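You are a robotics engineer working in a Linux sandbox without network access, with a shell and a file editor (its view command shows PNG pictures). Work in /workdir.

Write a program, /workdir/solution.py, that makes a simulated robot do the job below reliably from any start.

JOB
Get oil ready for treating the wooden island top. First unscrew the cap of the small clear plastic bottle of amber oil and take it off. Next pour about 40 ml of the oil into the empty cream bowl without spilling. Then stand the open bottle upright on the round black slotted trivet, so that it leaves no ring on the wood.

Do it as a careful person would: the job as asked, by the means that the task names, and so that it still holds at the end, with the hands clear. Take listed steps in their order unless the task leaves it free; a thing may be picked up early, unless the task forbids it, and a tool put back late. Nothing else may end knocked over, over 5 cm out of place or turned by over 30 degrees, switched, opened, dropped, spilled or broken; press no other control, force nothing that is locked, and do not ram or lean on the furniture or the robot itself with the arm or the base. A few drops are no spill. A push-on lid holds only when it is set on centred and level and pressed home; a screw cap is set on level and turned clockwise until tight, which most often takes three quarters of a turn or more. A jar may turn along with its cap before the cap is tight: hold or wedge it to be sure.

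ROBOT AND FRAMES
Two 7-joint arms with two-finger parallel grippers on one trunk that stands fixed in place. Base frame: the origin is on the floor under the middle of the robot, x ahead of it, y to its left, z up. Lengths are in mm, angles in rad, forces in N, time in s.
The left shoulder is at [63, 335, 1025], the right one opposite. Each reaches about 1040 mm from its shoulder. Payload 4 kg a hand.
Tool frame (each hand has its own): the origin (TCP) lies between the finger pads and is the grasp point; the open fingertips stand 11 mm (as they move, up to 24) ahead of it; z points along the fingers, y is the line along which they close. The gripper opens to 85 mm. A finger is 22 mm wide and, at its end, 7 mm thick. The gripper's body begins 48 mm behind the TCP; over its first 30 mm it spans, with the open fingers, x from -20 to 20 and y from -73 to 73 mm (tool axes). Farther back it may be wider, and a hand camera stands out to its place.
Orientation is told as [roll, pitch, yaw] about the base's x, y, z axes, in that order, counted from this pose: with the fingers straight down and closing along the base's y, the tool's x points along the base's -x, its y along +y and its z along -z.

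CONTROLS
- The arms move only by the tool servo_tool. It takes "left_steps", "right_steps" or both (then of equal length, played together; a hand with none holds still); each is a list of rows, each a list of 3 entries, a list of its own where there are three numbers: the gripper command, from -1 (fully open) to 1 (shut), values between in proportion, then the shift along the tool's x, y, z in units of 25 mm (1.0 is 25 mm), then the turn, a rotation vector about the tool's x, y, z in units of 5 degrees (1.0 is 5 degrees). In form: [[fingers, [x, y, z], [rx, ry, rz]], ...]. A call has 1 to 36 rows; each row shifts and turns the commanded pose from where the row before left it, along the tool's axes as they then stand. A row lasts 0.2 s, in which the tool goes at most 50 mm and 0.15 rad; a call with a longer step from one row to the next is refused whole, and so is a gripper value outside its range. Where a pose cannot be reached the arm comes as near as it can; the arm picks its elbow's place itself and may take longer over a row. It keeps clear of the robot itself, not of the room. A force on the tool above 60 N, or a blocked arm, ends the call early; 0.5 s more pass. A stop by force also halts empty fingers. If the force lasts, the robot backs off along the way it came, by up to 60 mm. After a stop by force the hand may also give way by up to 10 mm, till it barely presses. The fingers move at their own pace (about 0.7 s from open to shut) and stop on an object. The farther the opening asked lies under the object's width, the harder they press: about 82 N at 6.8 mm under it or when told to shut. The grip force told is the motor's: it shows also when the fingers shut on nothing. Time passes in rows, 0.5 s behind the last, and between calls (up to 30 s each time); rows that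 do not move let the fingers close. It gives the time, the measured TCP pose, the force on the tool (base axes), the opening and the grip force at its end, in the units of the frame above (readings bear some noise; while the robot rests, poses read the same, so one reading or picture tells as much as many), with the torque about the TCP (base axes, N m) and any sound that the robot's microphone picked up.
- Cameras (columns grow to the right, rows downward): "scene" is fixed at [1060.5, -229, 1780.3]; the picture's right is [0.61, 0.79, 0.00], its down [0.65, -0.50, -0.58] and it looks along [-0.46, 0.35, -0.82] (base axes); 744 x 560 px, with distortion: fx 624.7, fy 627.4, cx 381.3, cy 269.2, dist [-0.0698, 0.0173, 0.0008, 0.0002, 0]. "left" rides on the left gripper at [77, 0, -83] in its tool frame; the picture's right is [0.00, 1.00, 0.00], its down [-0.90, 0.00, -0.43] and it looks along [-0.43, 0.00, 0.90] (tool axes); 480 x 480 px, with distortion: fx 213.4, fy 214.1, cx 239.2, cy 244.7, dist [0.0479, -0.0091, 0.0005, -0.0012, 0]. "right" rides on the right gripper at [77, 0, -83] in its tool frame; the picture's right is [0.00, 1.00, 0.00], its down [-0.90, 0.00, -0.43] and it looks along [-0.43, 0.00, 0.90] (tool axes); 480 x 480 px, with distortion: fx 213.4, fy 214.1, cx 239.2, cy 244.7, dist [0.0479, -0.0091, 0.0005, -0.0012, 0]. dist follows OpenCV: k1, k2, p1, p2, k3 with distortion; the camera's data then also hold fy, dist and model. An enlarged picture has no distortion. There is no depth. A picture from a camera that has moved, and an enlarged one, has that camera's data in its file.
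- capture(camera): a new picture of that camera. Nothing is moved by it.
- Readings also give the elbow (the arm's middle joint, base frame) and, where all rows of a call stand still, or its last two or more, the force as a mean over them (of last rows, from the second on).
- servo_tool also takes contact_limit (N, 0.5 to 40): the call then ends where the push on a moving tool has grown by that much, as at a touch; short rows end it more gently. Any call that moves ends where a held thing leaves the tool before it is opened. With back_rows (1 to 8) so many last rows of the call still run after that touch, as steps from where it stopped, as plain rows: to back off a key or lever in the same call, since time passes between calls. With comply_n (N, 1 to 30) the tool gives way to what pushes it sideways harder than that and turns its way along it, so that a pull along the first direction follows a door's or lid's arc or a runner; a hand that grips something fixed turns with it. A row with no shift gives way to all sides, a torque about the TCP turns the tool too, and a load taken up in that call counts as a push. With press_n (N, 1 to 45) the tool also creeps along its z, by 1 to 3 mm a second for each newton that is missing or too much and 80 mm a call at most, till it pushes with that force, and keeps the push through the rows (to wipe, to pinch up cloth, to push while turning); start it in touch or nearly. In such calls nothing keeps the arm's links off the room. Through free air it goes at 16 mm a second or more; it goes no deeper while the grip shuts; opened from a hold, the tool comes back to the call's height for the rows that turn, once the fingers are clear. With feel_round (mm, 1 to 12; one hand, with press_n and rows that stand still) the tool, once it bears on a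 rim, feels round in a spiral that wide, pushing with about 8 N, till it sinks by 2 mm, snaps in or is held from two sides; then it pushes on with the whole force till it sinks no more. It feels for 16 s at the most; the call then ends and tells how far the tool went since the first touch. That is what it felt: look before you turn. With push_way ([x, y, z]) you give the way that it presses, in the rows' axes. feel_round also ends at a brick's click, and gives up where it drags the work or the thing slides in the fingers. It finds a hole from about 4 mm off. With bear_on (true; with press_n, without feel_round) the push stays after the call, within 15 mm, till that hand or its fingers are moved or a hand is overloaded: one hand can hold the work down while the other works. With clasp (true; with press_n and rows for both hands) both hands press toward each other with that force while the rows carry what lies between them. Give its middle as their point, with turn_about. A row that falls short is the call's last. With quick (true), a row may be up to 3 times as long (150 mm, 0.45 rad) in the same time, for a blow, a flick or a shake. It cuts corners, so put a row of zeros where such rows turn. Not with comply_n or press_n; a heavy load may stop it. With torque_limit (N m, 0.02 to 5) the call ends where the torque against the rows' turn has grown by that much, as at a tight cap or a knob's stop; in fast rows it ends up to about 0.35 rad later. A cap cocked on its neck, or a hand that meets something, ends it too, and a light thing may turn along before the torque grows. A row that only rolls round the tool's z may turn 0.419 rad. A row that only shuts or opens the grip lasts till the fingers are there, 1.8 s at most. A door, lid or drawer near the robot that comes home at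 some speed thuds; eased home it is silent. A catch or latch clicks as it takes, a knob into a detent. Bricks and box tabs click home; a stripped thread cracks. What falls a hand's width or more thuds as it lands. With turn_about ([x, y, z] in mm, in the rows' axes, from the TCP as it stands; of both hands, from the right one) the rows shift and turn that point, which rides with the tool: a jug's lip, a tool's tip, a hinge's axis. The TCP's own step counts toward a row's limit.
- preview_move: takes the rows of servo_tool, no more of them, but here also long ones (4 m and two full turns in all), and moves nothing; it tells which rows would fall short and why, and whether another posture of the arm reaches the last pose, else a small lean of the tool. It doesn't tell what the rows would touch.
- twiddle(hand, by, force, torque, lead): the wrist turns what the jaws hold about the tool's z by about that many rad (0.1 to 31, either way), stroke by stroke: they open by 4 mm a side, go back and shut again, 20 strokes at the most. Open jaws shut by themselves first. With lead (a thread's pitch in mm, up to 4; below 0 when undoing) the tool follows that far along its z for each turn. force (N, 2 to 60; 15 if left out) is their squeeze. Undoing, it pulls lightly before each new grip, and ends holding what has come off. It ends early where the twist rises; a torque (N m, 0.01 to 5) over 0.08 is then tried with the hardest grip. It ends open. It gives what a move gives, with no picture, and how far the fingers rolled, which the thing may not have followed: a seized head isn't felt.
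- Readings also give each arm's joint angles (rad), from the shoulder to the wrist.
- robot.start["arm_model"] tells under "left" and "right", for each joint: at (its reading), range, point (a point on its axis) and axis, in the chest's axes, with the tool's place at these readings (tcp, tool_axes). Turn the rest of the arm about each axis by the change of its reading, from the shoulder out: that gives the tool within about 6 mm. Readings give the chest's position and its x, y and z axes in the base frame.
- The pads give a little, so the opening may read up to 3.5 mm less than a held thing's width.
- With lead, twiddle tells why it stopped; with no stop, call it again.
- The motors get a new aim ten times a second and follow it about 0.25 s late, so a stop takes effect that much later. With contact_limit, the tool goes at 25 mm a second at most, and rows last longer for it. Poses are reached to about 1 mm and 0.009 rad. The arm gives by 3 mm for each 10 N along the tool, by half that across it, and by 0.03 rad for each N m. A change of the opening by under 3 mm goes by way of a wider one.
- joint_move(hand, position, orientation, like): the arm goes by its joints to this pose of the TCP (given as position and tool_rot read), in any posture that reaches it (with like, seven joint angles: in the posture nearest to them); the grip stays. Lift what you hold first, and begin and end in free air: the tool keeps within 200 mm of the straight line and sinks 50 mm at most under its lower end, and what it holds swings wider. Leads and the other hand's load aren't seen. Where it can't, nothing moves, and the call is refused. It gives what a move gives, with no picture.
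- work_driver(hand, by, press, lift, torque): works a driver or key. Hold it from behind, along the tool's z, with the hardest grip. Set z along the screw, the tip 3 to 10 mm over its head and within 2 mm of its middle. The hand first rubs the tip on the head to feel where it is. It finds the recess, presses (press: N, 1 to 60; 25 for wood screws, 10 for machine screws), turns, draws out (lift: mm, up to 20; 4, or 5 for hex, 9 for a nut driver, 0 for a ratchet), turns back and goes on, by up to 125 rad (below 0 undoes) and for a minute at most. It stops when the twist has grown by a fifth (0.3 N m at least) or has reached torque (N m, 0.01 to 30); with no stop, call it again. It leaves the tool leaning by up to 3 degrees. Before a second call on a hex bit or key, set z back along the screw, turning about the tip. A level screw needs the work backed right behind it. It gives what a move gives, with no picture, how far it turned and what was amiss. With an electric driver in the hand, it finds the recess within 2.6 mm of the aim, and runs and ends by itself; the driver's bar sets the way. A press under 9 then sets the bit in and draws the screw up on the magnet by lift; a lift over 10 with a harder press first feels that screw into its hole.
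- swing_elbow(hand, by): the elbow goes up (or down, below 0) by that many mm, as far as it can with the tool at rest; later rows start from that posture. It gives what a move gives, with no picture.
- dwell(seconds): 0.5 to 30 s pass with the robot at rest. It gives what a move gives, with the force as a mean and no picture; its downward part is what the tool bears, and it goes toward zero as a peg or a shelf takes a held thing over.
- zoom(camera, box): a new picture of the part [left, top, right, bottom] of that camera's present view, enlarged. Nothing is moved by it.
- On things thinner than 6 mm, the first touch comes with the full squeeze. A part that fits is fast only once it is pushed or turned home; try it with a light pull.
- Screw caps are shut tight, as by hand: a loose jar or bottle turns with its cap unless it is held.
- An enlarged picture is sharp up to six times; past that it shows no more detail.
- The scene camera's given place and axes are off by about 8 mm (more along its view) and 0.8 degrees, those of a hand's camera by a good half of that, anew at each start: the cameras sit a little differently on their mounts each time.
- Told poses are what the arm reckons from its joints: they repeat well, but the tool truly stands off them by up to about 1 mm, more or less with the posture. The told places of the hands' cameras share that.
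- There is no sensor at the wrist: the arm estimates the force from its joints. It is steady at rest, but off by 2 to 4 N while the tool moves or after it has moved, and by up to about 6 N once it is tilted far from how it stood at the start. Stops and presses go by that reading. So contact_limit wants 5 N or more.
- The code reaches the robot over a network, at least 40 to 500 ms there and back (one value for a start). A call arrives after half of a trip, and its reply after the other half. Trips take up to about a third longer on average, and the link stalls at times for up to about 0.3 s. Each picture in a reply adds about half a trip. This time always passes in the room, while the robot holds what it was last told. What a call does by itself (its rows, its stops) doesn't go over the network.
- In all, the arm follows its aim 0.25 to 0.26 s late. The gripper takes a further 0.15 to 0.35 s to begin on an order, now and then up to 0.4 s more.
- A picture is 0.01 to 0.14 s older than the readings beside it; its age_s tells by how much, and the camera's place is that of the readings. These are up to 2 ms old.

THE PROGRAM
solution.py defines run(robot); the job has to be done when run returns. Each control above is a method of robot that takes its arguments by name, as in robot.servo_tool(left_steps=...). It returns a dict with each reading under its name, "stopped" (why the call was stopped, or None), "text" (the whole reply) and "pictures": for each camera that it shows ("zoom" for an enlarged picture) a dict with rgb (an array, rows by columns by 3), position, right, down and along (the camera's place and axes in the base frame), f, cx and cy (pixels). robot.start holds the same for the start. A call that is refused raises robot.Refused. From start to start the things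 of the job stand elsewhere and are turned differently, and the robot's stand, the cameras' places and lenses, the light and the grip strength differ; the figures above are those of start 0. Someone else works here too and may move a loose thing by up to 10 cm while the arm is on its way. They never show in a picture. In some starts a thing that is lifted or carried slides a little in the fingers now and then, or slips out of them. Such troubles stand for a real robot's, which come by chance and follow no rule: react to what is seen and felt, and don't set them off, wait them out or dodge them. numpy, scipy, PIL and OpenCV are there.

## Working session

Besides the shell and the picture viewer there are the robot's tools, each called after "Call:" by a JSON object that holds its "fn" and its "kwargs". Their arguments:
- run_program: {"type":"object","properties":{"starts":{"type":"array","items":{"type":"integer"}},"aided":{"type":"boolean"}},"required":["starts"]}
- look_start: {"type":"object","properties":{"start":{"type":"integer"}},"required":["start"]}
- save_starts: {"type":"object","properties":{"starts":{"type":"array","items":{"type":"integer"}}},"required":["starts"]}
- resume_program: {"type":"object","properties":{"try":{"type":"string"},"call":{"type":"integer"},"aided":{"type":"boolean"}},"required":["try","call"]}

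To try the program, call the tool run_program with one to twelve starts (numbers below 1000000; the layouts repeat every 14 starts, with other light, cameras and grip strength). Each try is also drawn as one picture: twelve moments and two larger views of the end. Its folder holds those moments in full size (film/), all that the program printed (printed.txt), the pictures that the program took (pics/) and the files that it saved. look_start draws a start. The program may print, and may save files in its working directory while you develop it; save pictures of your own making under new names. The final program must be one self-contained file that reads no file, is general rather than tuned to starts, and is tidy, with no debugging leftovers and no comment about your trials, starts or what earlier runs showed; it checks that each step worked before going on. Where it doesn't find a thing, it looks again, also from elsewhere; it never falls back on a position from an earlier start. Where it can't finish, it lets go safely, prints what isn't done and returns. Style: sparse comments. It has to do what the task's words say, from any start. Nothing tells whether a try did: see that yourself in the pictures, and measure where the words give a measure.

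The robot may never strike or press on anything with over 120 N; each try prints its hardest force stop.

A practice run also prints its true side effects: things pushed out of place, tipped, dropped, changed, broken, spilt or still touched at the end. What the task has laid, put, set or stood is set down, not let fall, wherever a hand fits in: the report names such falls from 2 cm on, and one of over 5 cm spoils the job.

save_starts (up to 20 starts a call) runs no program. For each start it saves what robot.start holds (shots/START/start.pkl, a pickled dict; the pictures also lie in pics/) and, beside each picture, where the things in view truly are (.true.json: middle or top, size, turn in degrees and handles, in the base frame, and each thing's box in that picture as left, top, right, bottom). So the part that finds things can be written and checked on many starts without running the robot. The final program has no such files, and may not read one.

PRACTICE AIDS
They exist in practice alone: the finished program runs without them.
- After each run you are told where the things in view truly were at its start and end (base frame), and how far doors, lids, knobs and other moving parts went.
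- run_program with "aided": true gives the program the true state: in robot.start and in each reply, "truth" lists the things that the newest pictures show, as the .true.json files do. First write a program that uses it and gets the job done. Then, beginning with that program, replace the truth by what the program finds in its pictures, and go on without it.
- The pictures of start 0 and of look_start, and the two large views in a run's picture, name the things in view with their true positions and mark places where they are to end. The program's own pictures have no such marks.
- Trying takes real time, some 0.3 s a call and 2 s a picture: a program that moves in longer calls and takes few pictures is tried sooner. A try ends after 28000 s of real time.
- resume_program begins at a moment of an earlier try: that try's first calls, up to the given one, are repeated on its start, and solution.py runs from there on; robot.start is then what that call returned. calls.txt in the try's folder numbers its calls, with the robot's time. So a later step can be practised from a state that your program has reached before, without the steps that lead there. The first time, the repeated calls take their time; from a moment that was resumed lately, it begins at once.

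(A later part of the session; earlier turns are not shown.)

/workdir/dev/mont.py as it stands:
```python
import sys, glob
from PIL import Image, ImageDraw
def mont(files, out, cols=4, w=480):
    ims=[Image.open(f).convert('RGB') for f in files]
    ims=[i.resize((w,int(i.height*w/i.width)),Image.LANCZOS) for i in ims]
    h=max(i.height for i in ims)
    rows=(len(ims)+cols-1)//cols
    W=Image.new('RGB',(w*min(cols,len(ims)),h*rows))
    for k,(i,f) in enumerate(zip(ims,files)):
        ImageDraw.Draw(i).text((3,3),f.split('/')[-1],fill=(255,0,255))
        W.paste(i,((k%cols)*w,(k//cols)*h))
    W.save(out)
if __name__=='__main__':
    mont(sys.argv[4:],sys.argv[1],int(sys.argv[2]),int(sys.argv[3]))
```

Call:
{"fn": "run_program", "kwargs": {"starts": [172,173,174,175,176,177,178,179,180,181,182,183]}}

```text
start 172: the program ran to its end; ended at 286 s after 139 calls; force stops 0; side effects: none; picture: runs/051_start172/film.png
truly, at the start (base frame, mm): block oil bottle middle [752.0, -106.0, 989.0], turned 88.0 degrees; prep bowl middle [930.0, 343.0, 949.0], turned 67.0 degrees; trivet top [945.0, -219.0, 933.0], turned 169.0 degrees; lid middle [752.0, -106.0, 1058.0], turned 88.0 degrees
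truly, at the end (base frame, mm): block oil bottle middle [946.0, -219.0, 1007.0], turned 91.0 degrees; prep bowl middle [930.0, 343.0, 949.0], turned 67.0 degrees; trivet top [945.0, -219.0, 933.0], turned 169.0 degrees; trivet middle [945.0, -219.0, 924.0], turned 169.0 degrees; lid middle [681.0, -109.0, 923.0], turned 54.0 degrees; wooden spoon middle [774.0, -430.0, 923.0], turned 92.0 degrees; kitchen scale middle [994.0, -500.0, 924.0], turned 90.0 degrees; kitchen scale tare button middle [1080.0, -445.0, 934.0], slid to -0.0 (shut 0.0, open 2.0); turner middle [804.0, -652.0, 1063.0], turned 90.0 degrees; egg bowl middle [1104.0, 10.0, 949.0], turned 0.0 degrees; egg middle [1108.0, -9.0, 943.0], turned -132.0 degrees; egg middle [1108.0, 34.0, 944.0], turned -160.0 degrees; slotted spoon middle [783.0, -669.0, 1061.0], turned 97.0 degrees; wooden spatula middle [828.0, -678.0, 1051.0], turned 78.0 degrees
truly, parts that move: gadget drawer slides from 0 (shut) to 470 (open) mm: 0 at the start, 0 to 0 on the way, 0 at the end; kitchen scale tare button slides from 0 (shut) to 2 (open) mm: -0 at the start, -0 to -0 on the way, -0 at the end; cloth drawer slides from 0 (shut) to 470 (open) mm: 0 at the start, 0 to 0 on the way, 0 at the end
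Done: the cap is off, 39 ml are in the bowl and the bottle stands on the trivet.

start 173: the program ran to its end; ended at 213 s after 107 calls; force stops 0; side effects: none; picture: runs/051_start173/film.png
truly, at the start (base frame, mm): block oil bottle middle [758.0, -54.0, 989.0], turned 84.0 degrees; prep bowl middle [685.0, 187.0, 949.0], turned 126.0 degrees; trivet top [940.0, -305.0, 933.0], turned -179.0 degrees; lid middle [758.0, -54.0, 1058.0], turned 84.0 degrees
truly, at the end (base frame, mm): block oil bottle middle [937.0, -308.0, 1007.0], turned 65.0 degrees; prep bowl middle [685.0, 187.0, 949.0], turned 126.0 degrees; trivet top [940.0, -305.0, 933.0], turned -179.0 degrees; wooden spoon middle [739.0, -430.0, 923.0], turned 92.0 degrees; trivet middle [940.0, -305.0, 924.0], turned -179.0 degrees; kitchen scale middle [959.0, -500.0, 924.0], turned 90.0 degrees; egg middle [1073.0, -9.0, 943.0], turned -132.0 degrees; egg bowl middle [1069.0, 10.0, 949.0], turned 0.0 degrees; kitchen scale tare button middle [1045.0, -445.0, 934.0], slid to -0.0 (shut 0.0, open 2.0); egg middle [1073.0, 34.0, 944.0], turned -160.0 degrees; turner middle [769.0, -652.0, 1063.0], turned 90.0 degrees; wooden spatula middle [793.0, -678.0, 1051.0], turned 78.0 degrees; slotted spoon middle [748.0, -669.0, 1061.0], turned 97.0 degrees; utensil crock middle [769.0, -710.0, 988.0], turned 0.0 degrees
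truly, parts that move: gadget drawer slides from 0 (shut) to 470 (open) mm: 0 at the start, 0 to 0 on the way, 0 at the end; kitchen scale tare button slides from 0 (shut) to 2 (open) mm: -0 at the start, -0 to -0 on the way, -0 at the end
Done: the cap is off, 43 ml are in the bowl and the bottle stands on the trivet.

start 174: the program ran to its end; ended at 220 s after 105 calls; force stops 0; side effects: none; picture: runs/051_start174/film.png
truly, at the start (base frame, mm): block oil bottle middle [660.0, 202.0, 989.0], turned -129.0 degrees; prep bowl middle [853.0, 378.0, 949.0], turned 57.0 degrees; trivet top [674.0, -98.0, 933.0], turned 73.0 degrees; lid middle [660.0, 202.0, 1058.0], turned -129.0 degrees; trivet middle [674.0, -98.0, 924.0], turned 73.0 degrees
truly, at the end (base frame, mm): block oil bottle middle [668.0, -96.0, 1007.0], turned -140.0 degrees; prep bowl middle [853.0, 378.0, 949.0], turned 57.0 degrees; trivet top [674.0, -98.0, 933.0], turned 73.0 degrees; trivet middle [674.0, -98.0, 924.0], turned 73.0 degrees; wooden spoon middle [639.0, -380.0, 923.0], turned 92.0 degrees; lid middle [719.0, -271.0, 923.0], turned -177.0 degrees
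truly, parts that move: gadget drawer slides from 0 (shut) to 470 (open) mm: 0 at the start, 0 to 0 on the way, 0 at the end; kitchen scale tare button slides from 0 (shut) to 2 (open) mm: -0 at the start, -0 to -0 on the way, -0 at the end; cloth drawer slides from 0 (shut) to 470 (open) mm: 0 at the start, 0 to 0 on the way, 0 at the end
Done: the cap is off, 37 ml are in the bowl and the bottle stands on the trivet.

start 175: the program ran to its end; ended at 245 s after 107 calls; force stops 0; side effects: none; picture: runs/051_start175/film.png
truly, at the start (base frame, mm): block oil bottle middle [792.0, 56.0, 989.0], turned 90.0 degrees; prep bowl middle [768.0, 413.0, 949.0], turned -23.0 degrees; trivet top [771.0, -254.0, 933.0], turned -25.0 degrees
truly, at the end (base frame, mm): block oil bottle middle [773.0, -254.0, 1007.0], turned 71.0 degrees; prep bowl middle [768.0, 413.0, 949.0], turned -23.0 degrees; trivet top [771.0, -254.0, 933.0], turned -25.0 degrees; lid middle [675.0, -93.0, 923.0], turned 34.0 degrees; trivet middle [771.0, -254.0, 924.0], turned -25.0 degrees; wooden spoon middle [605.0, -430.0, 923.0], turned 92.0 degrees; turner middle [635.0, -652.0, 1063.0], turned 90.0 degrees; slotted spoon middle [614.0, -669.0, 1061.0], turned 97.0 degrees; kitchen scale middle [825.0, -500.0, 924.0], turned 90.0 degrees; egg middle [939.0, -9.0, 943.0], turned -132.0 degrees; egg bowl middle [935.0, 10.0, 949.0], turned 0.0 degrees; egg middle [939.0, 34.0, 944.0], turned -160.0 degrees; utensil crock middle [635.0, -710.0, 988.0], turned 0.0 degrees; kitchen scale tare button middle [911.0, -445.0, 934.0], slid to -0.0 (shut 0.0, open 2.0)
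truly, parts that move: gadget drawer slides from 0 (shut) to 470 (open) mm: 0 at the start, 0 to 0 on the way, 0 at the end; kitchen scale tare button slides from 0 (shut) to 2 (open) mm: -0 at the start, -0 to -0 on the way, -0 at the end
Done: the cap is off, 37 ml are in the bowl and the bottle stands on the trivet.

start 176: the program ran to its end; ended at 224 s after 109 calls; force stops 0; side effects: none; picture: runs/051_start176/film.png
truly, at the start (base frame, mm): block oil bottle middle [661.0, 11.0, 989.0], turned 48.0 degrees; prep bowl middle [793.0, 387.0, 949.0], turned 113.0 degrees; trivet top [821.0, -220.0, 933.0], turned 31.0 degrees; lid middle [661.0, 11.0, 1058.0], turned 48.0 degrees
truly, at the end (base frame, mm): block oil bottle middle [821.0, -219.0, 1007.0], turned 69.0 degrees; prep bowl middle [793.0, 387.0, 949.0], turned 113.0 degrees; trivet top [821.0, -220.0, 933.0], turned 31.0 degrees; lid middle [681.0, -100.0, 923.0], turned 13.0 degrees; wooden spoon middle [646.0, -380.0, 923.0], turned 92.0 degrees; trivet middle [821.0, -220.0, 924.0], turned 31.0 degrees; turner middle [676.0, -602.0, 1063.0], turned 90.0 degrees; slotted spoon middle [655.0, -619.0, 1061.0], turned 97.0 degrees; wooden spatula middle [700.0, -628.0, 1051.0], turned 78.0 degrees; kitchen scale middle [866.0, -450.0, 924.0], turned 90.0 degrees; utensil crock middle [676.0, -660.0, 988.0], turned 0.0 degrees; egg middle [980.0, 41.0, 943.0], turned -132.0 degrees; egg bowl middle [976.0, 60.0, 949.0], turned 0.0 degrees; egg middle [980.0, 84.0, 944.0], turned -160.0 degrees; kitchen scale tare button middle [952.0, -395.0, 934.0], slid to -0.0 (shut 0.0, open 2.0)
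truly, parts that move: gadget drawer slides from 0 (shut) to 470 (open) mm: 0 at the start, 0 to 0 on the way, 0 at the end; kitchen scale tare button slides from 0 (shut) to 2 (open) mm: -0 at the start, -0 to -0 on the way, -0 at the end; cloth drawer slides from 0 (shut) to 470 (open) mm: 0 at the start, 0 to 0 on the way, 0 at the end
Done: the cap is off, 37 ml are in the bowl and the bottle stands on the trivet.

start 177: the program ran to its end; ended at 228 s after 105 calls; force stops 0; side effects: none; picture: runs/051_start177/film.png
truly, at the start (base frame, mm): block oil bottle middle [500.0, -2.0, 989.0], turned -169.0 degrees; prep bowl middle [746.0, 212.0, 949.0], turned 35.0 degrees; trivet top [661.0, -223.0, 933.0], turned -67.0 degrees; lid middle [500.0, -2.0, 1058.0], turned -169.0 degrees; wooden spoon middle [481.0, -430.0, 923.0], turned 92.0 degrees; trivet middle [661.0, -223.0, 924.0], turned -67.0 degrees
truly, at the end (base frame, mm): block oil bottle middle [659.0, -222.0, 1007.0], turned -146.0 degrees; prep bowl middle [746.0, 212.0, 949.0], turned 35.0 degrees; trivet top [661.0, -223.0, 933.0], turned -67.0 degrees; lid middle [669.0, -81.0, 923.0], turned -179.0 degrees; trivet middle [661.0, -223.0, 924.0], turned -67.0 degrees; wooden spoon middle [481.0, -430.0, 923.0], turned 92.0 degrees; egg middle [815.0, -9.0, 943.0], turned -132.0 degrees; egg bowl middle [811.0, 10.0, 949.0], turned 0.0 degrees; egg middle [815.0, 34.0, 944.0], turned -160.0 degrees; turner middle [511.0, -652.0, 1063.0], turned 90.0 degrees; slotted spoon middle [490.0, -669.0, 1061.0], turned 97.0 degrees; wooden spatula middle [535.0, -678.0, 1051.0], turned 78.0 degrees; kitchen scale middle [701.0, -500.0, 924.0], turned 90.0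 degrees; kitchen scale tare button middle [787.0, -445.0, 934.0], slid to -0.0 (shut 0.0, open 2.0); rice cup middle [940.0, -170.0, 965.0], turned 0.0 degrees; utensil crock middle [511.0, -710.0, 988.0], turned 0.0 degrees
truly, parts that move: gadget drawer slides from 0 (shut) to 470 (open) mm: 0 at the start, 0 to 0 on the way, 0 at the end; kitchen scale tare button slides from 0 (shut) to 2 (open) mm: -0 at the start, -0 to -0 on the way, -0 at the end
Done: the cap is off, 44 ml are in the bowl and the bottle stands on the trivet.

start 178: the program ran to its end; ended at 223 s after 103 calls; force stops 0; side effects: none; picture: runs/051_start178/film.png
truly, at the start (base frame, mm): block oil bottle middle [682.0, 154.0, 989.0], turned -47.0 degrees; prep bowl middle [692.0, 314.0, 949.0], turned -48.0 degrees; trivet top [740.0, -76.0, 933.0], turned 80.0 degrees; lid middle [682.0, 154.0, 1058.0], turned -47.0 degrees
truly, at the end (base frame, mm): block oil bottle middle [738.0, -72.0, 1007.0], turned -76.0 degrees; prep bowl middle [692.0, 314.0, 949.0], turned -48.0 degrees; trivet top [740.0, -76.0, 933.0], turned 80.0 degrees; trivet middle [740.0, -76.0, 924.0], turned 80.0 degrees; lid middle [635.0, -180.0, 923.0], turned -128.0 degrees; wooden spoon middle [680.0, -367.0, 923.0], turned 92.0 degrees; turner middle [710.0, -589.0, 1063.0], turned 90.0 degrees; slotted spoon middle [689.0, -606.0, 1061.0], turned 97.0 degrees; gadget drawer middle [806.0, 96.0, 769.0], slid to 0.0 (shut 0.0, open 470.0); wooden spatula middle [734.0, -615.0, 1051.0], turned 78.0 degrees; egg middle [1014.0, 54.0, 943.0], turned -132.0 degrees; egg bowl middle [1010.0, 73.0, 949.0], turned 0.0 degrees
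truly, parts that move: gadget drawer slides from 0 (shut) to 470 (open) mm: 0 at the start, 0 to 0 on the way, 0 at the end; kitchen scale tare button slides from 0 (shut) to 2 (open) mm: -0 at the start, -0 to -0 on the way, -0 at the end
Done: the cap is off, 37 ml are in the bowl and the bottle stands on the trivet.

start 179: the program ran to its end; ended at 235 s after 115 calls; force stops 0; side effects: none; picture: runs/051_start179/film.png
truly, at the start (base frame, mm): block oil bottle middle [634.0, -63.0, 989.0], turned 89.0 degrees; prep bowl middle [916.0, 249.0, 949.0], turned 163.0 degrees; trivet top [789.0, -28.0, 933.0], turned 83.0 degrees; lid middle [634.0, -63.0, 1058.0], turned 89.0 degrees
truly, at the end (base frame, mm): block oil bottle middle [789.0, -28.0, 1007.0], turned 108.0 degrees; prep bowl middle [916.0, 249.0, 949.0], turned 163.0 degrees; trivet top [789.0, -28.0, 933.0], turned 83.0 degrees; trivet middle [789.0, -28.0, 924.0], turned 83.0 degrees; lid middle [689.0, -191.0, 923.0], turned 50.0 degrees; wooden spoon middle [745.0, -430.0, 923.0], turned 92.0 degrees; gadget drawer middle [806.0, 96.0, 769.0], slid to 0.0 (shut 0.0, open 470.0)
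truly, parts that move: gadget drawer slides from 0 (shut) to 470 (open) mm: 0 at the start, 0 to 0 on the way, 0 at the end; cloth drawer slides from 0 (shut) to 470 (open) mm: 0 at the start, 0 to 0 on the way, 0 at the end; kitchen scale tare button slides from 0 (shut) to 2 (open) mm: -0 at the start, -0 to -0 on the way, -0 at the end
Done: the cap is off, 40 ml are in the bowl and the bottle stands on the trivet.

start 180: the program ran to its end; ended at 235 s after 105 calls; force stops 0; side effects: none; picture: runs/051_start180/film.png
truly, at the start (base frame, mm): block oil bottle middle [693.0, -14.0, 989.0], turned 105.0 degrees; prep bowl middle [792.0, 234.0, 949.0], turned 170.0 degrees; trivet top [778.0, -250.0, 933.0], turned -14.0 degrees; lid middle [693.0, -14.0, 1058.0], turned 105.0 degrees
truly, at the end (base frame, mm): block oil bottle middle [778.0, -252.0, 1007.0], turned 95.0 degrees; prep bowl middle [792.0, 234.0, 949.0], turned 170.0 degrees; trivet top [778.0, -250.0, 933.0], turned -14.0 degrees; lid middle [675.0, -92.0, 923.0], turned 56.0 degrees; trivet middle [778.0, -250.0, 924.0], turned -14.0 degrees; wooden spoon middle [614.0, -430.0, 923.0], turned 92.0 degrees; turner middle [644.0, -652.0, 1063.0], turned 90.0 degrees; slotted spoon middle [623.0, -669.0, 1061.0], turned 97.0 degrees; wooden spatula middle [668.0, -678.0, 1051.0], turned 78.0 degrees; kitchen scale middle [834.0, -500.0, 924.0], turned 90.0 degrees; egg middle [948.0, -9.0, 943.0], turned -132.0 degrees; egg bowl middle [944.0, 10.0, 949.0], turned 0.0 degrees; egg middle [948.0, 34.0, 944.0], turned -160.0 degrees; utensil crock middle [644.0, -710.0, 988.0], turned 0.0 degrees; kitchen scale tare button middle [920.0, -445.0, 934.0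], slid to -0.0 (shut 0.0, open 2.0)
truly, parts that move: gadget drawer slides from 0 (shut) to 470 (open) mm: 0 at the start, 0 to 0 on the way, 0 at the end; kitchen scale tare button slides from 0 (shut) to 2 (open) mm: -0 at the start, -0 to -0 on the way, -0 at the end; cloth drawer slides from 0 (shut) to 470 (open) mm: 0 at the start, 0 to 0 on the way, 0 at the end
Done: the cap is off, 43 ml are in the bowl and the bottle stands on the trivet.

start 181: the program ran to its end; ended at 295 s after 135 calls; force stops 0; side effects: none; picture: runs/051_start181/film.png
truly, at the start (base frame, mm): block oil bottle middle [834.0, 206.0, 989.0], turned -63.0 degrees; prep bowl middle [670.0, 338.0, 949.0], turned -39.0 degrees; trivet top [780.0, -33.0, 933.0], turned 78.0 degrees
truly, at the end (base frame, mm): block oil bottle middle [780.0, -31.0, 1007.0], turned -102.0 degrees; prep bowl middle [670.0, 338.0, 949.0], turned -39.0 degrees; trivet top [780.0, -33.0, 933.0], turned 77.0 degrees; trivet middle [780.0, -33.0, 924.0], turned 77.0 degrees; lid middle [647.0, -116.0, 923.0], turned -153.0 degrees; wooden spoon middle [680.0, -311.0, 923.0], turned 92.0 degrees; turner middle [710.0, -533.0, 1063.0], turned 90.0 degrees; slotted spoon middle [689.0, -550.0, 1061.0], turned 97.0 degrees; wooden spatula middle [734.0, -559.0, 1051.0], turned 78.0 degrees; egg middle [1014.0, 110.0, 943.0], turned -132.0 degrees; egg bowl middle [1010.0, 129.0, 949.0], turned 0.0 degrees; kitchen scale middle [900.0, -381.0, 924.0], turned 90.0 degrees; gadget drawer middle [806.0, 146.0, 769.0], slid to 0.0 (shut 0.0, open 470.0); egg middle [1014.0, 153.0, 944.0], turned -160.0 degrees
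truly, parts that move: gadget drawer slides from 0 (shut) to 470 (open) mm: 0 at the start, 0 to 0 on the way, 0 at the end; kitchen scale tare button slides from 0 (shut) to 2 (open) mm: -0 at the start, -0 to -0 on the way, -0 at the end
Done: the cap is off, 39 ml are in the bowl and the bottle stands on the trivet.

start 182: the program ran to its end; ended at 222 s after 109 calls; force stops 0; side effects: none; picture: runs/051_start182/film.png
truly, at the start (base frame, mm): block oil bottle middle [705.0, 40.0, 989.0], turned 25.0 degrees; prep bowl middle [792.0, 242.0, 949.0], turned 68.0 degrees; trivet top [817.0, -116.0, 933.0], turned -90.0 degrees; lid middle [705.0, 40.0, 1058.0], turned 25.0 degrees
truly, at the end (base frame, mm): block oil bottle middle [820.0, -118.0, 1007.0], turned 23.0 degrees; prep bowl middle [792.0, 242.0, 949.0], turned 68.0 degrees; trivet top [817.0, -116.0, 933.0], turned -90.0 degrees; trivet middle [817.0, -116.0, 924.0], turned -90.0 degrees; lid middle [681.0, -213.0, 923.0], turned -26.0 degrees; wooden spoon middle [780.0, -380.0, 923.0], turned 92.0 degrees; turner middle [810.0, -602.0, 1063.0], turned 90.0 degrees; slotted spoon middle [789.0, -619.0, 1061.0], turned 97.0 degrees; gadget drawer middle [806.0, 146.0, 769.0], slid to 0.0 (shut 0.0, open 470.0); wooden spatula middle [834.0, -628.0, 1051.0], turned 78.0 degrees
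truly, parts that move: gadget drawer slides from 0 (shut) to 470 (open) mm: 0 at the start, 0 to 0 on the way, 0 at the end; cloth drawer slides from 0 (shut) to 470 (open) mm: 0 at the start, 0 to 0 on the way, 0 at the end; kitchen scale tare button slides from 0 (shut) to 2 (open) mm: -0 at the start, -0 to -0 on the way, -0 at the end
Done: the cap is off, 38 ml are in the bowl and the bottle stands on the trivet.

start 183: the program ran to its end; ended at 228 s after 97 calls; force stops 0; side effects: none; picture: runs/051_start183/film.png
truly, at the start (base frame, mm): block oil bottle middle [791.0, 75.0, 989.0], turned 22.0 degrees; prep bowl middle [742.0, 266.0, 949.0], turned 129.0 degrees; trivet top [829.0, -95.0, 933.0], turned 172.0 degrees
truly, at the end (base frame, mm): block oil bottle middle [834.0, -91.0, 1007.0], turned 16.0 degrees; prep bowl middle [742.0, 266.0, 949.0], turned 129.0 degrees; trivet top [829.0, -95.0, 933.0], turned 172.0 degrees; trivet middle [829.0, -95.0, 924.0], turned 172.0 degrees; lid middle [689.0, -155.0, 923.0], turned -42.0 degrees; wooden spoon middle [777.0, -430.0, 923.0], turned 92.0 degrees; gadget drawer middle [806.0, 96.0, 769.0], slid to 0.0 (shut 0.0, open 470.0)
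truly, parts that move: gadget drawer slides from 0 (shut) to 470 (open) mm: 0 at the start, 0 to 0 on the way, 0 at the end; cloth drawer slides from 0 (shut) to 470 (open) mm: 0 at the start, 0 to 0 on the way, 0 at the end; kitchen scale tare button slides from 0 (shut) to 2 (open) mm: -0 at the start, -0 to -0 on the way, -0 at the end
Done: the cap is off, 39 ml are in the bowl and the bottle stands on the trivet.
```

```bash
cd /workdir/dev; cat brief.sh; ./brief.sh 051; ls ../runs/051_start173 ../runs/051_start173/film; cat ../runs/051_start173/calls.txt | sed -n 1,70p | cut -c1-200
```

```text
#!/bin/bash
for d in /workdir/runs/$1_start*; do n=${d##*/}; echo "$n looks=$(grep -c lookout $d/out.txt) tw=$(grep -c twiddle $d/out.txt) lasthold=$(grep hold\  $d/out.txt | tail -1 | sed 's/  */ /g' | cut -c7-32) | $(grep ' tilt ' $d/out.txt | awk '{v[$2]=$3; c[$2]++; if(!($2 in s)){s[$2]=1;o[n++]=$2}} END{for(i=0;i<n;i++) if(v[o[i]]!="0.0") printf "%s:%.1f(%d) ",o[i],v[o[i]],c[o[i]]}') | $(grep -v '^ \|holder' $d/out.txt | grep -v ^Done | cut -c1-100 | tr '\n' ';')"; done
051_start172 looks= tw= lasthold= |  | 
051_start173 looks= tw= lasthold= |  | 
051_start174 looks= tw= lasthold= |  | 
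051_start175 looks= tw= lasthold= |  | 
051_start176 looks= tw= lasthold= |  | 
051_start177 looks= tw= lasthold= |  | 
051_start178 looks= tw= lasthold= |  | 
051_start179 looks= tw= lasthold= |  | 
051_start180 looks= tw= lasthold= |  | 
051_start181 looks= tw= lasthold= |  | 
051_start182 looks= tw= lasthold= |  | 
051_start183 looks= tw= lasthold= |  | 
../runs/051_start173:
calls.txt
film
film.png
pics
printed.txt
solution.py

../runs/051_start173/film:
00_0s.png
01_14s.png
02_27s.png
03_71s.png
04_83s.png
05_97s.png
06_111s.png
07_125s.png
08_146s.png
09_176s.png
10_196s.png
11_213s.png
1 3.4 s servo_tool
2 6.8 s servo_tool
3 9.6 s servo_tool
4 10.4 s servo_tool
5 14.4 s servo_tool
6 15.2 s servo_tool
7 15.3 s capture
8 15.7 s zoom
9 17.8 s servo_tool
10 17.9 s zoom
11 19.4 s servo_tool
12 19.5 s zoom
13 20.9 s servo_tool
14 21.0 s zoom
15 23.0 s servo_tool
16 23.1 s zoom
17 24.4 s servo_tool
18 24.4 s zoom
19 26.6 s servo_tool
20 26.7 s zoom
21 29.4 s servo_tool
22 29.5 s zoom
23 32.0 s servo_tool
24 32.1 s capture
25 34.2 s servo_tool
26 35.6 s servo_tool
27 62.7 s twiddle
28 65.9 s servo_tool
29 66.0 s zoom
30 70.7 s servo_tool
31 70.7 s zoom
32 72.3 s servo_tool
33 76.3 s servo_tool
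34 78.6 s servo_tool
35 81.0 s servo_tool
36 83.1 s servo_tool
37 83.9 s servo_tool
38 85.3 s servo_tool
39 86.8 s servo_tool
40 90.7 s servo_tool
41 93.9 s servo_tool
42 95.4 s servo_tool
43 95.5 s zoom
44 95.7 s zoom
45 96.6 s servo_tool
46 96.7 s zoom
47 102.6 s servo_tool
48 102.7 s zoom
49 103.1 s zoom
50 104.9 s servo_tool
51 106.5 s servo_tool
52 106.5 s zoom
53 111.5 s dwell
54 111.5 s zoom
55 113.2 s servo_tool
56 113.3 s zoom
57 118.2 s dwell
58 118.2 s zoom
59 119.9 s servo_tool
60 120.0 s zoom
61 124.9 s dwell
62 125.0 s zoom
63 129.7 s dwell
64 129.8 s zoom
65 134.4 s dwell
66 134.5 s zoom
67 136.2 s servo_tool
68 136.3 s zoom
69 141.2 s dwell
70 141.3 s zoomgrep: /workdir/runs/051_start172/out.txt: No such file or directory
grep: /workdir/runs/051_start172/out.txt: No such file or directory
grep: /workdir/runs/051_start172/out.txt: No such file or directory
grep: /workdir/runs/051_start172/out.txt: No such file or directory
grep: /workdir/runs/051_start172/out.txt: No such file or directory
grep: /workdir/runs/051_start173/out.txt: No such file or directory
grep: /workdir/runs/051_start173/out.txt: No such file or directory
grep: /workdir/runs/051_start173/out.txt: No such file or directory
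grep: /workdir/runs/051_start173/out.txt: No such file or directory
grep: /workdir/runs/051_start173/out.txt: No such file or directory
grep: /workdir/runs/051_start174/out.txt: No such file or directory
grep: /workdir/runs/051_start174/out.txt: No such file or directory
grep: /workdir/runs/051_start174/out.txt: No such file or directory
grep: /workdir/runs/051_start174/out.txt: No such file or directory
grep: /workdir/runs/051_start174/out.txt: No such file or directory
grep: /workdir/runs/051_start175/out.txt: No such file or directory
grep: /workdir/runs/051_start175/out.txt: No such file or directory
grep: /workdir/runs/051_start175/out.txt: No such file or directory
grep: /workdir/runs/051_start175/out.txt: No such file or directory
grep: /workdir/runs/051_start175/out.txt: No such file or directory
grep: /workdir/runs/051_start176/out.txt: No such file or directory
grep: /workdir/runs/051_start176/out.txt: No such file or directory
grep: /workdir/runs/051_start176/out.txt: No such file or directory
grep: /workdir/runs/051_start176/out.txt: No such file or directory
grep: /workdir/runs/051_start176/out.txt: No such file or directory
grep: /workdir/runs/051_start177/out.txt: No such file or directory
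grep: /workdir/runs/051_start177/out.txt: No such file or directory
grep: /workdir/runs/051_start177/out.txt: No such file or directory
grep: /workdir/runs/051_start177/out.txt: No such file or directory
grep: /workdir/runs/051_start177/out.txt: No such file or directory
grep: /workdir/runs/051_start178/out.txt: No such file or directory
grep: /workdir/runs/051_start178/out.txt: No such file or directory
grep: /workdir/runs/051_start178/out.txt: No such file or directory
grep: /workdir/runs/051_start178/out.txt: No such file or directory
grep: /workdir/runs/051_start178/out.txt: No such file or directory
grep: /workdir/runs/051_start179/out.txt: No such file or directory
grep: /workdir/runs/051_start179/out.txt: No such file or directory
grep: /workdir/runs/051_start179/out.txt: No such file or directory
grep: /workdir/runs/051_start179/out.txt: No such file or directory
grep: /workdir/runs/051_start179/out.txt: No such file or directory
grep: /workdir/runs/051_start180/out.txt: No such file or directory
grep: /workdir/runs/051_start180/out.txt: No such file or directory
grep: /workdir/runs/051_start180/out.txt: No such file or directory
grep: /workdir/runs/051_start180/out.txt: No such file or directory
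grep: /workdir/runs/051_start180/out.txt: No such file or directory
grep: /workdir/runs/051_start181/out.txt: No such file or directory
grep: /workdir/runs/051_start181/out.txt: No such file or directory
grep: /workdir/runs/051_start181/out.txt: No such file or directory
grep: /workdir/runs/051_start181/out.txt: No such file or directory
grep: /workdir/runs/051_start181/out.txt: No such file or directory
grep: /workdir/runs/051_start182/out.txt: No such file or directory
grep: /workdir/runs/051_start182/out.txt: No such file or directory
grep: /workdir/runs/051_start182/out.txt: No such file or directory
grep: /workdir/runs/051_start182/out.txt: No such file or directory
grep: /workdir/runs/051_start182/out.txt: No such file or directory
grep: /workdir/runs/051_start183/out.txt: No such file or directory
grep: /workdir/runs/051_start183/out.txt: No such file or directory
grep: /workdir/runs/051_start183/out.txt: No such file or directory
grep: /workdir/runs/051_start183/out.txt: No such file or directory
grep: /workdir/runs/051_start183/out.txt: No such file or directory
```

View /workdir/runs/051_start173/film.png

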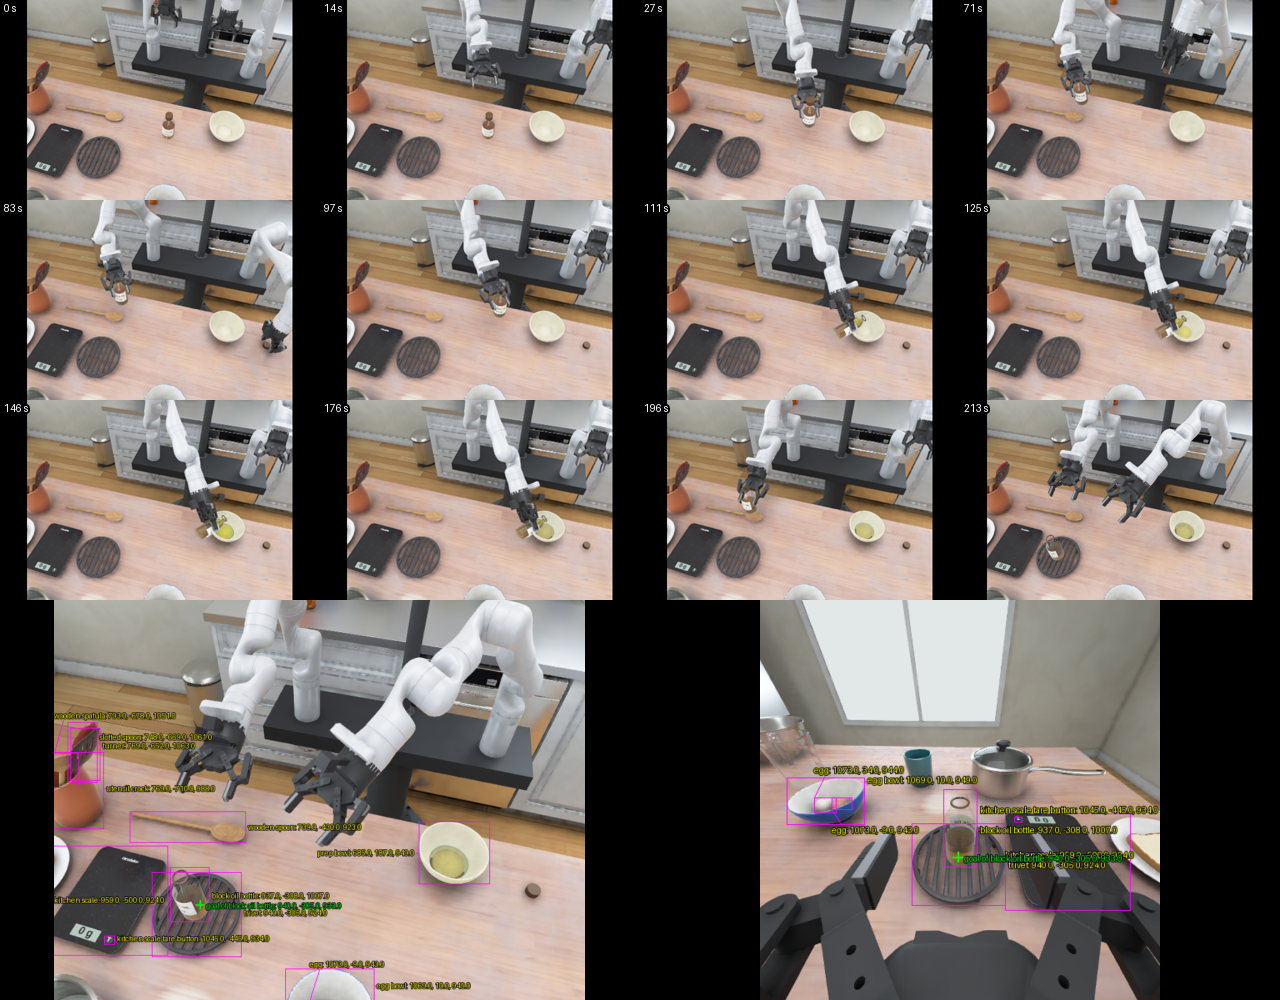

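```bash
cd /workdir/runs && for d in 051_start*; do echo "$d: $(cat $d/printed.txt | tr '\n' '|')  twiddles=$(grep -c twiddle $d/calls.txt)"; done; cd /workdir/dev; python3 mont.py /tmp/ends051.png 3 620 $(for d in ../runs/051_start*; do ls $d/film/11_*; done)
```

```text
051_start172: Done: the cap is off, 39 ml are in the bowl and the bottle stands on the trivet.|  twiddles=1
051_start173: Done: the cap is off, 43 ml are in the bowl and the bottle stands on the trivet.|  twiddles=1
051_start174: Done: the cap is off, 37 ml are in the bowl and the bottle stands on the trivet.|  twiddles=1
051_start175: Done: the cap is off, 37 ml are in the bowl and the bottle stands on the trivet.|  twiddles=1
051_start176: Done: the cap is off, 37 ml are in the bowl and the bottle stands on the trivet.|  twiddles=1
051_start177: Done: the cap is off, 44 ml are in the bowl and the bottle stands on the trivet.|  twiddles=1
051_start178: Done: the cap is off, 37 ml are in the bowl and the bottle stands on the trivet.|  twiddles=1
051_start179: Done: the cap is off, 40 ml are in the bowl and the bottle stands on the trivet.|  twiddles=1
051_start180: Done: the cap is off, 43 ml are in the bowl and the bottle stands on the trivet.|  twiddles=1
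051_start181: Done: the cap is off, 39 ml are in the bowl and the bottle stands on the trivet.|  twiddles=1
051_start182: Done: the cap is off, 38 ml are in the bowl and the bottle stands on the trivet.|  twiddles=1
051_start183: Done: the cap is off, 39 ml are in the bowl and the bottle stands on the trivet.|  twiddles=1
```

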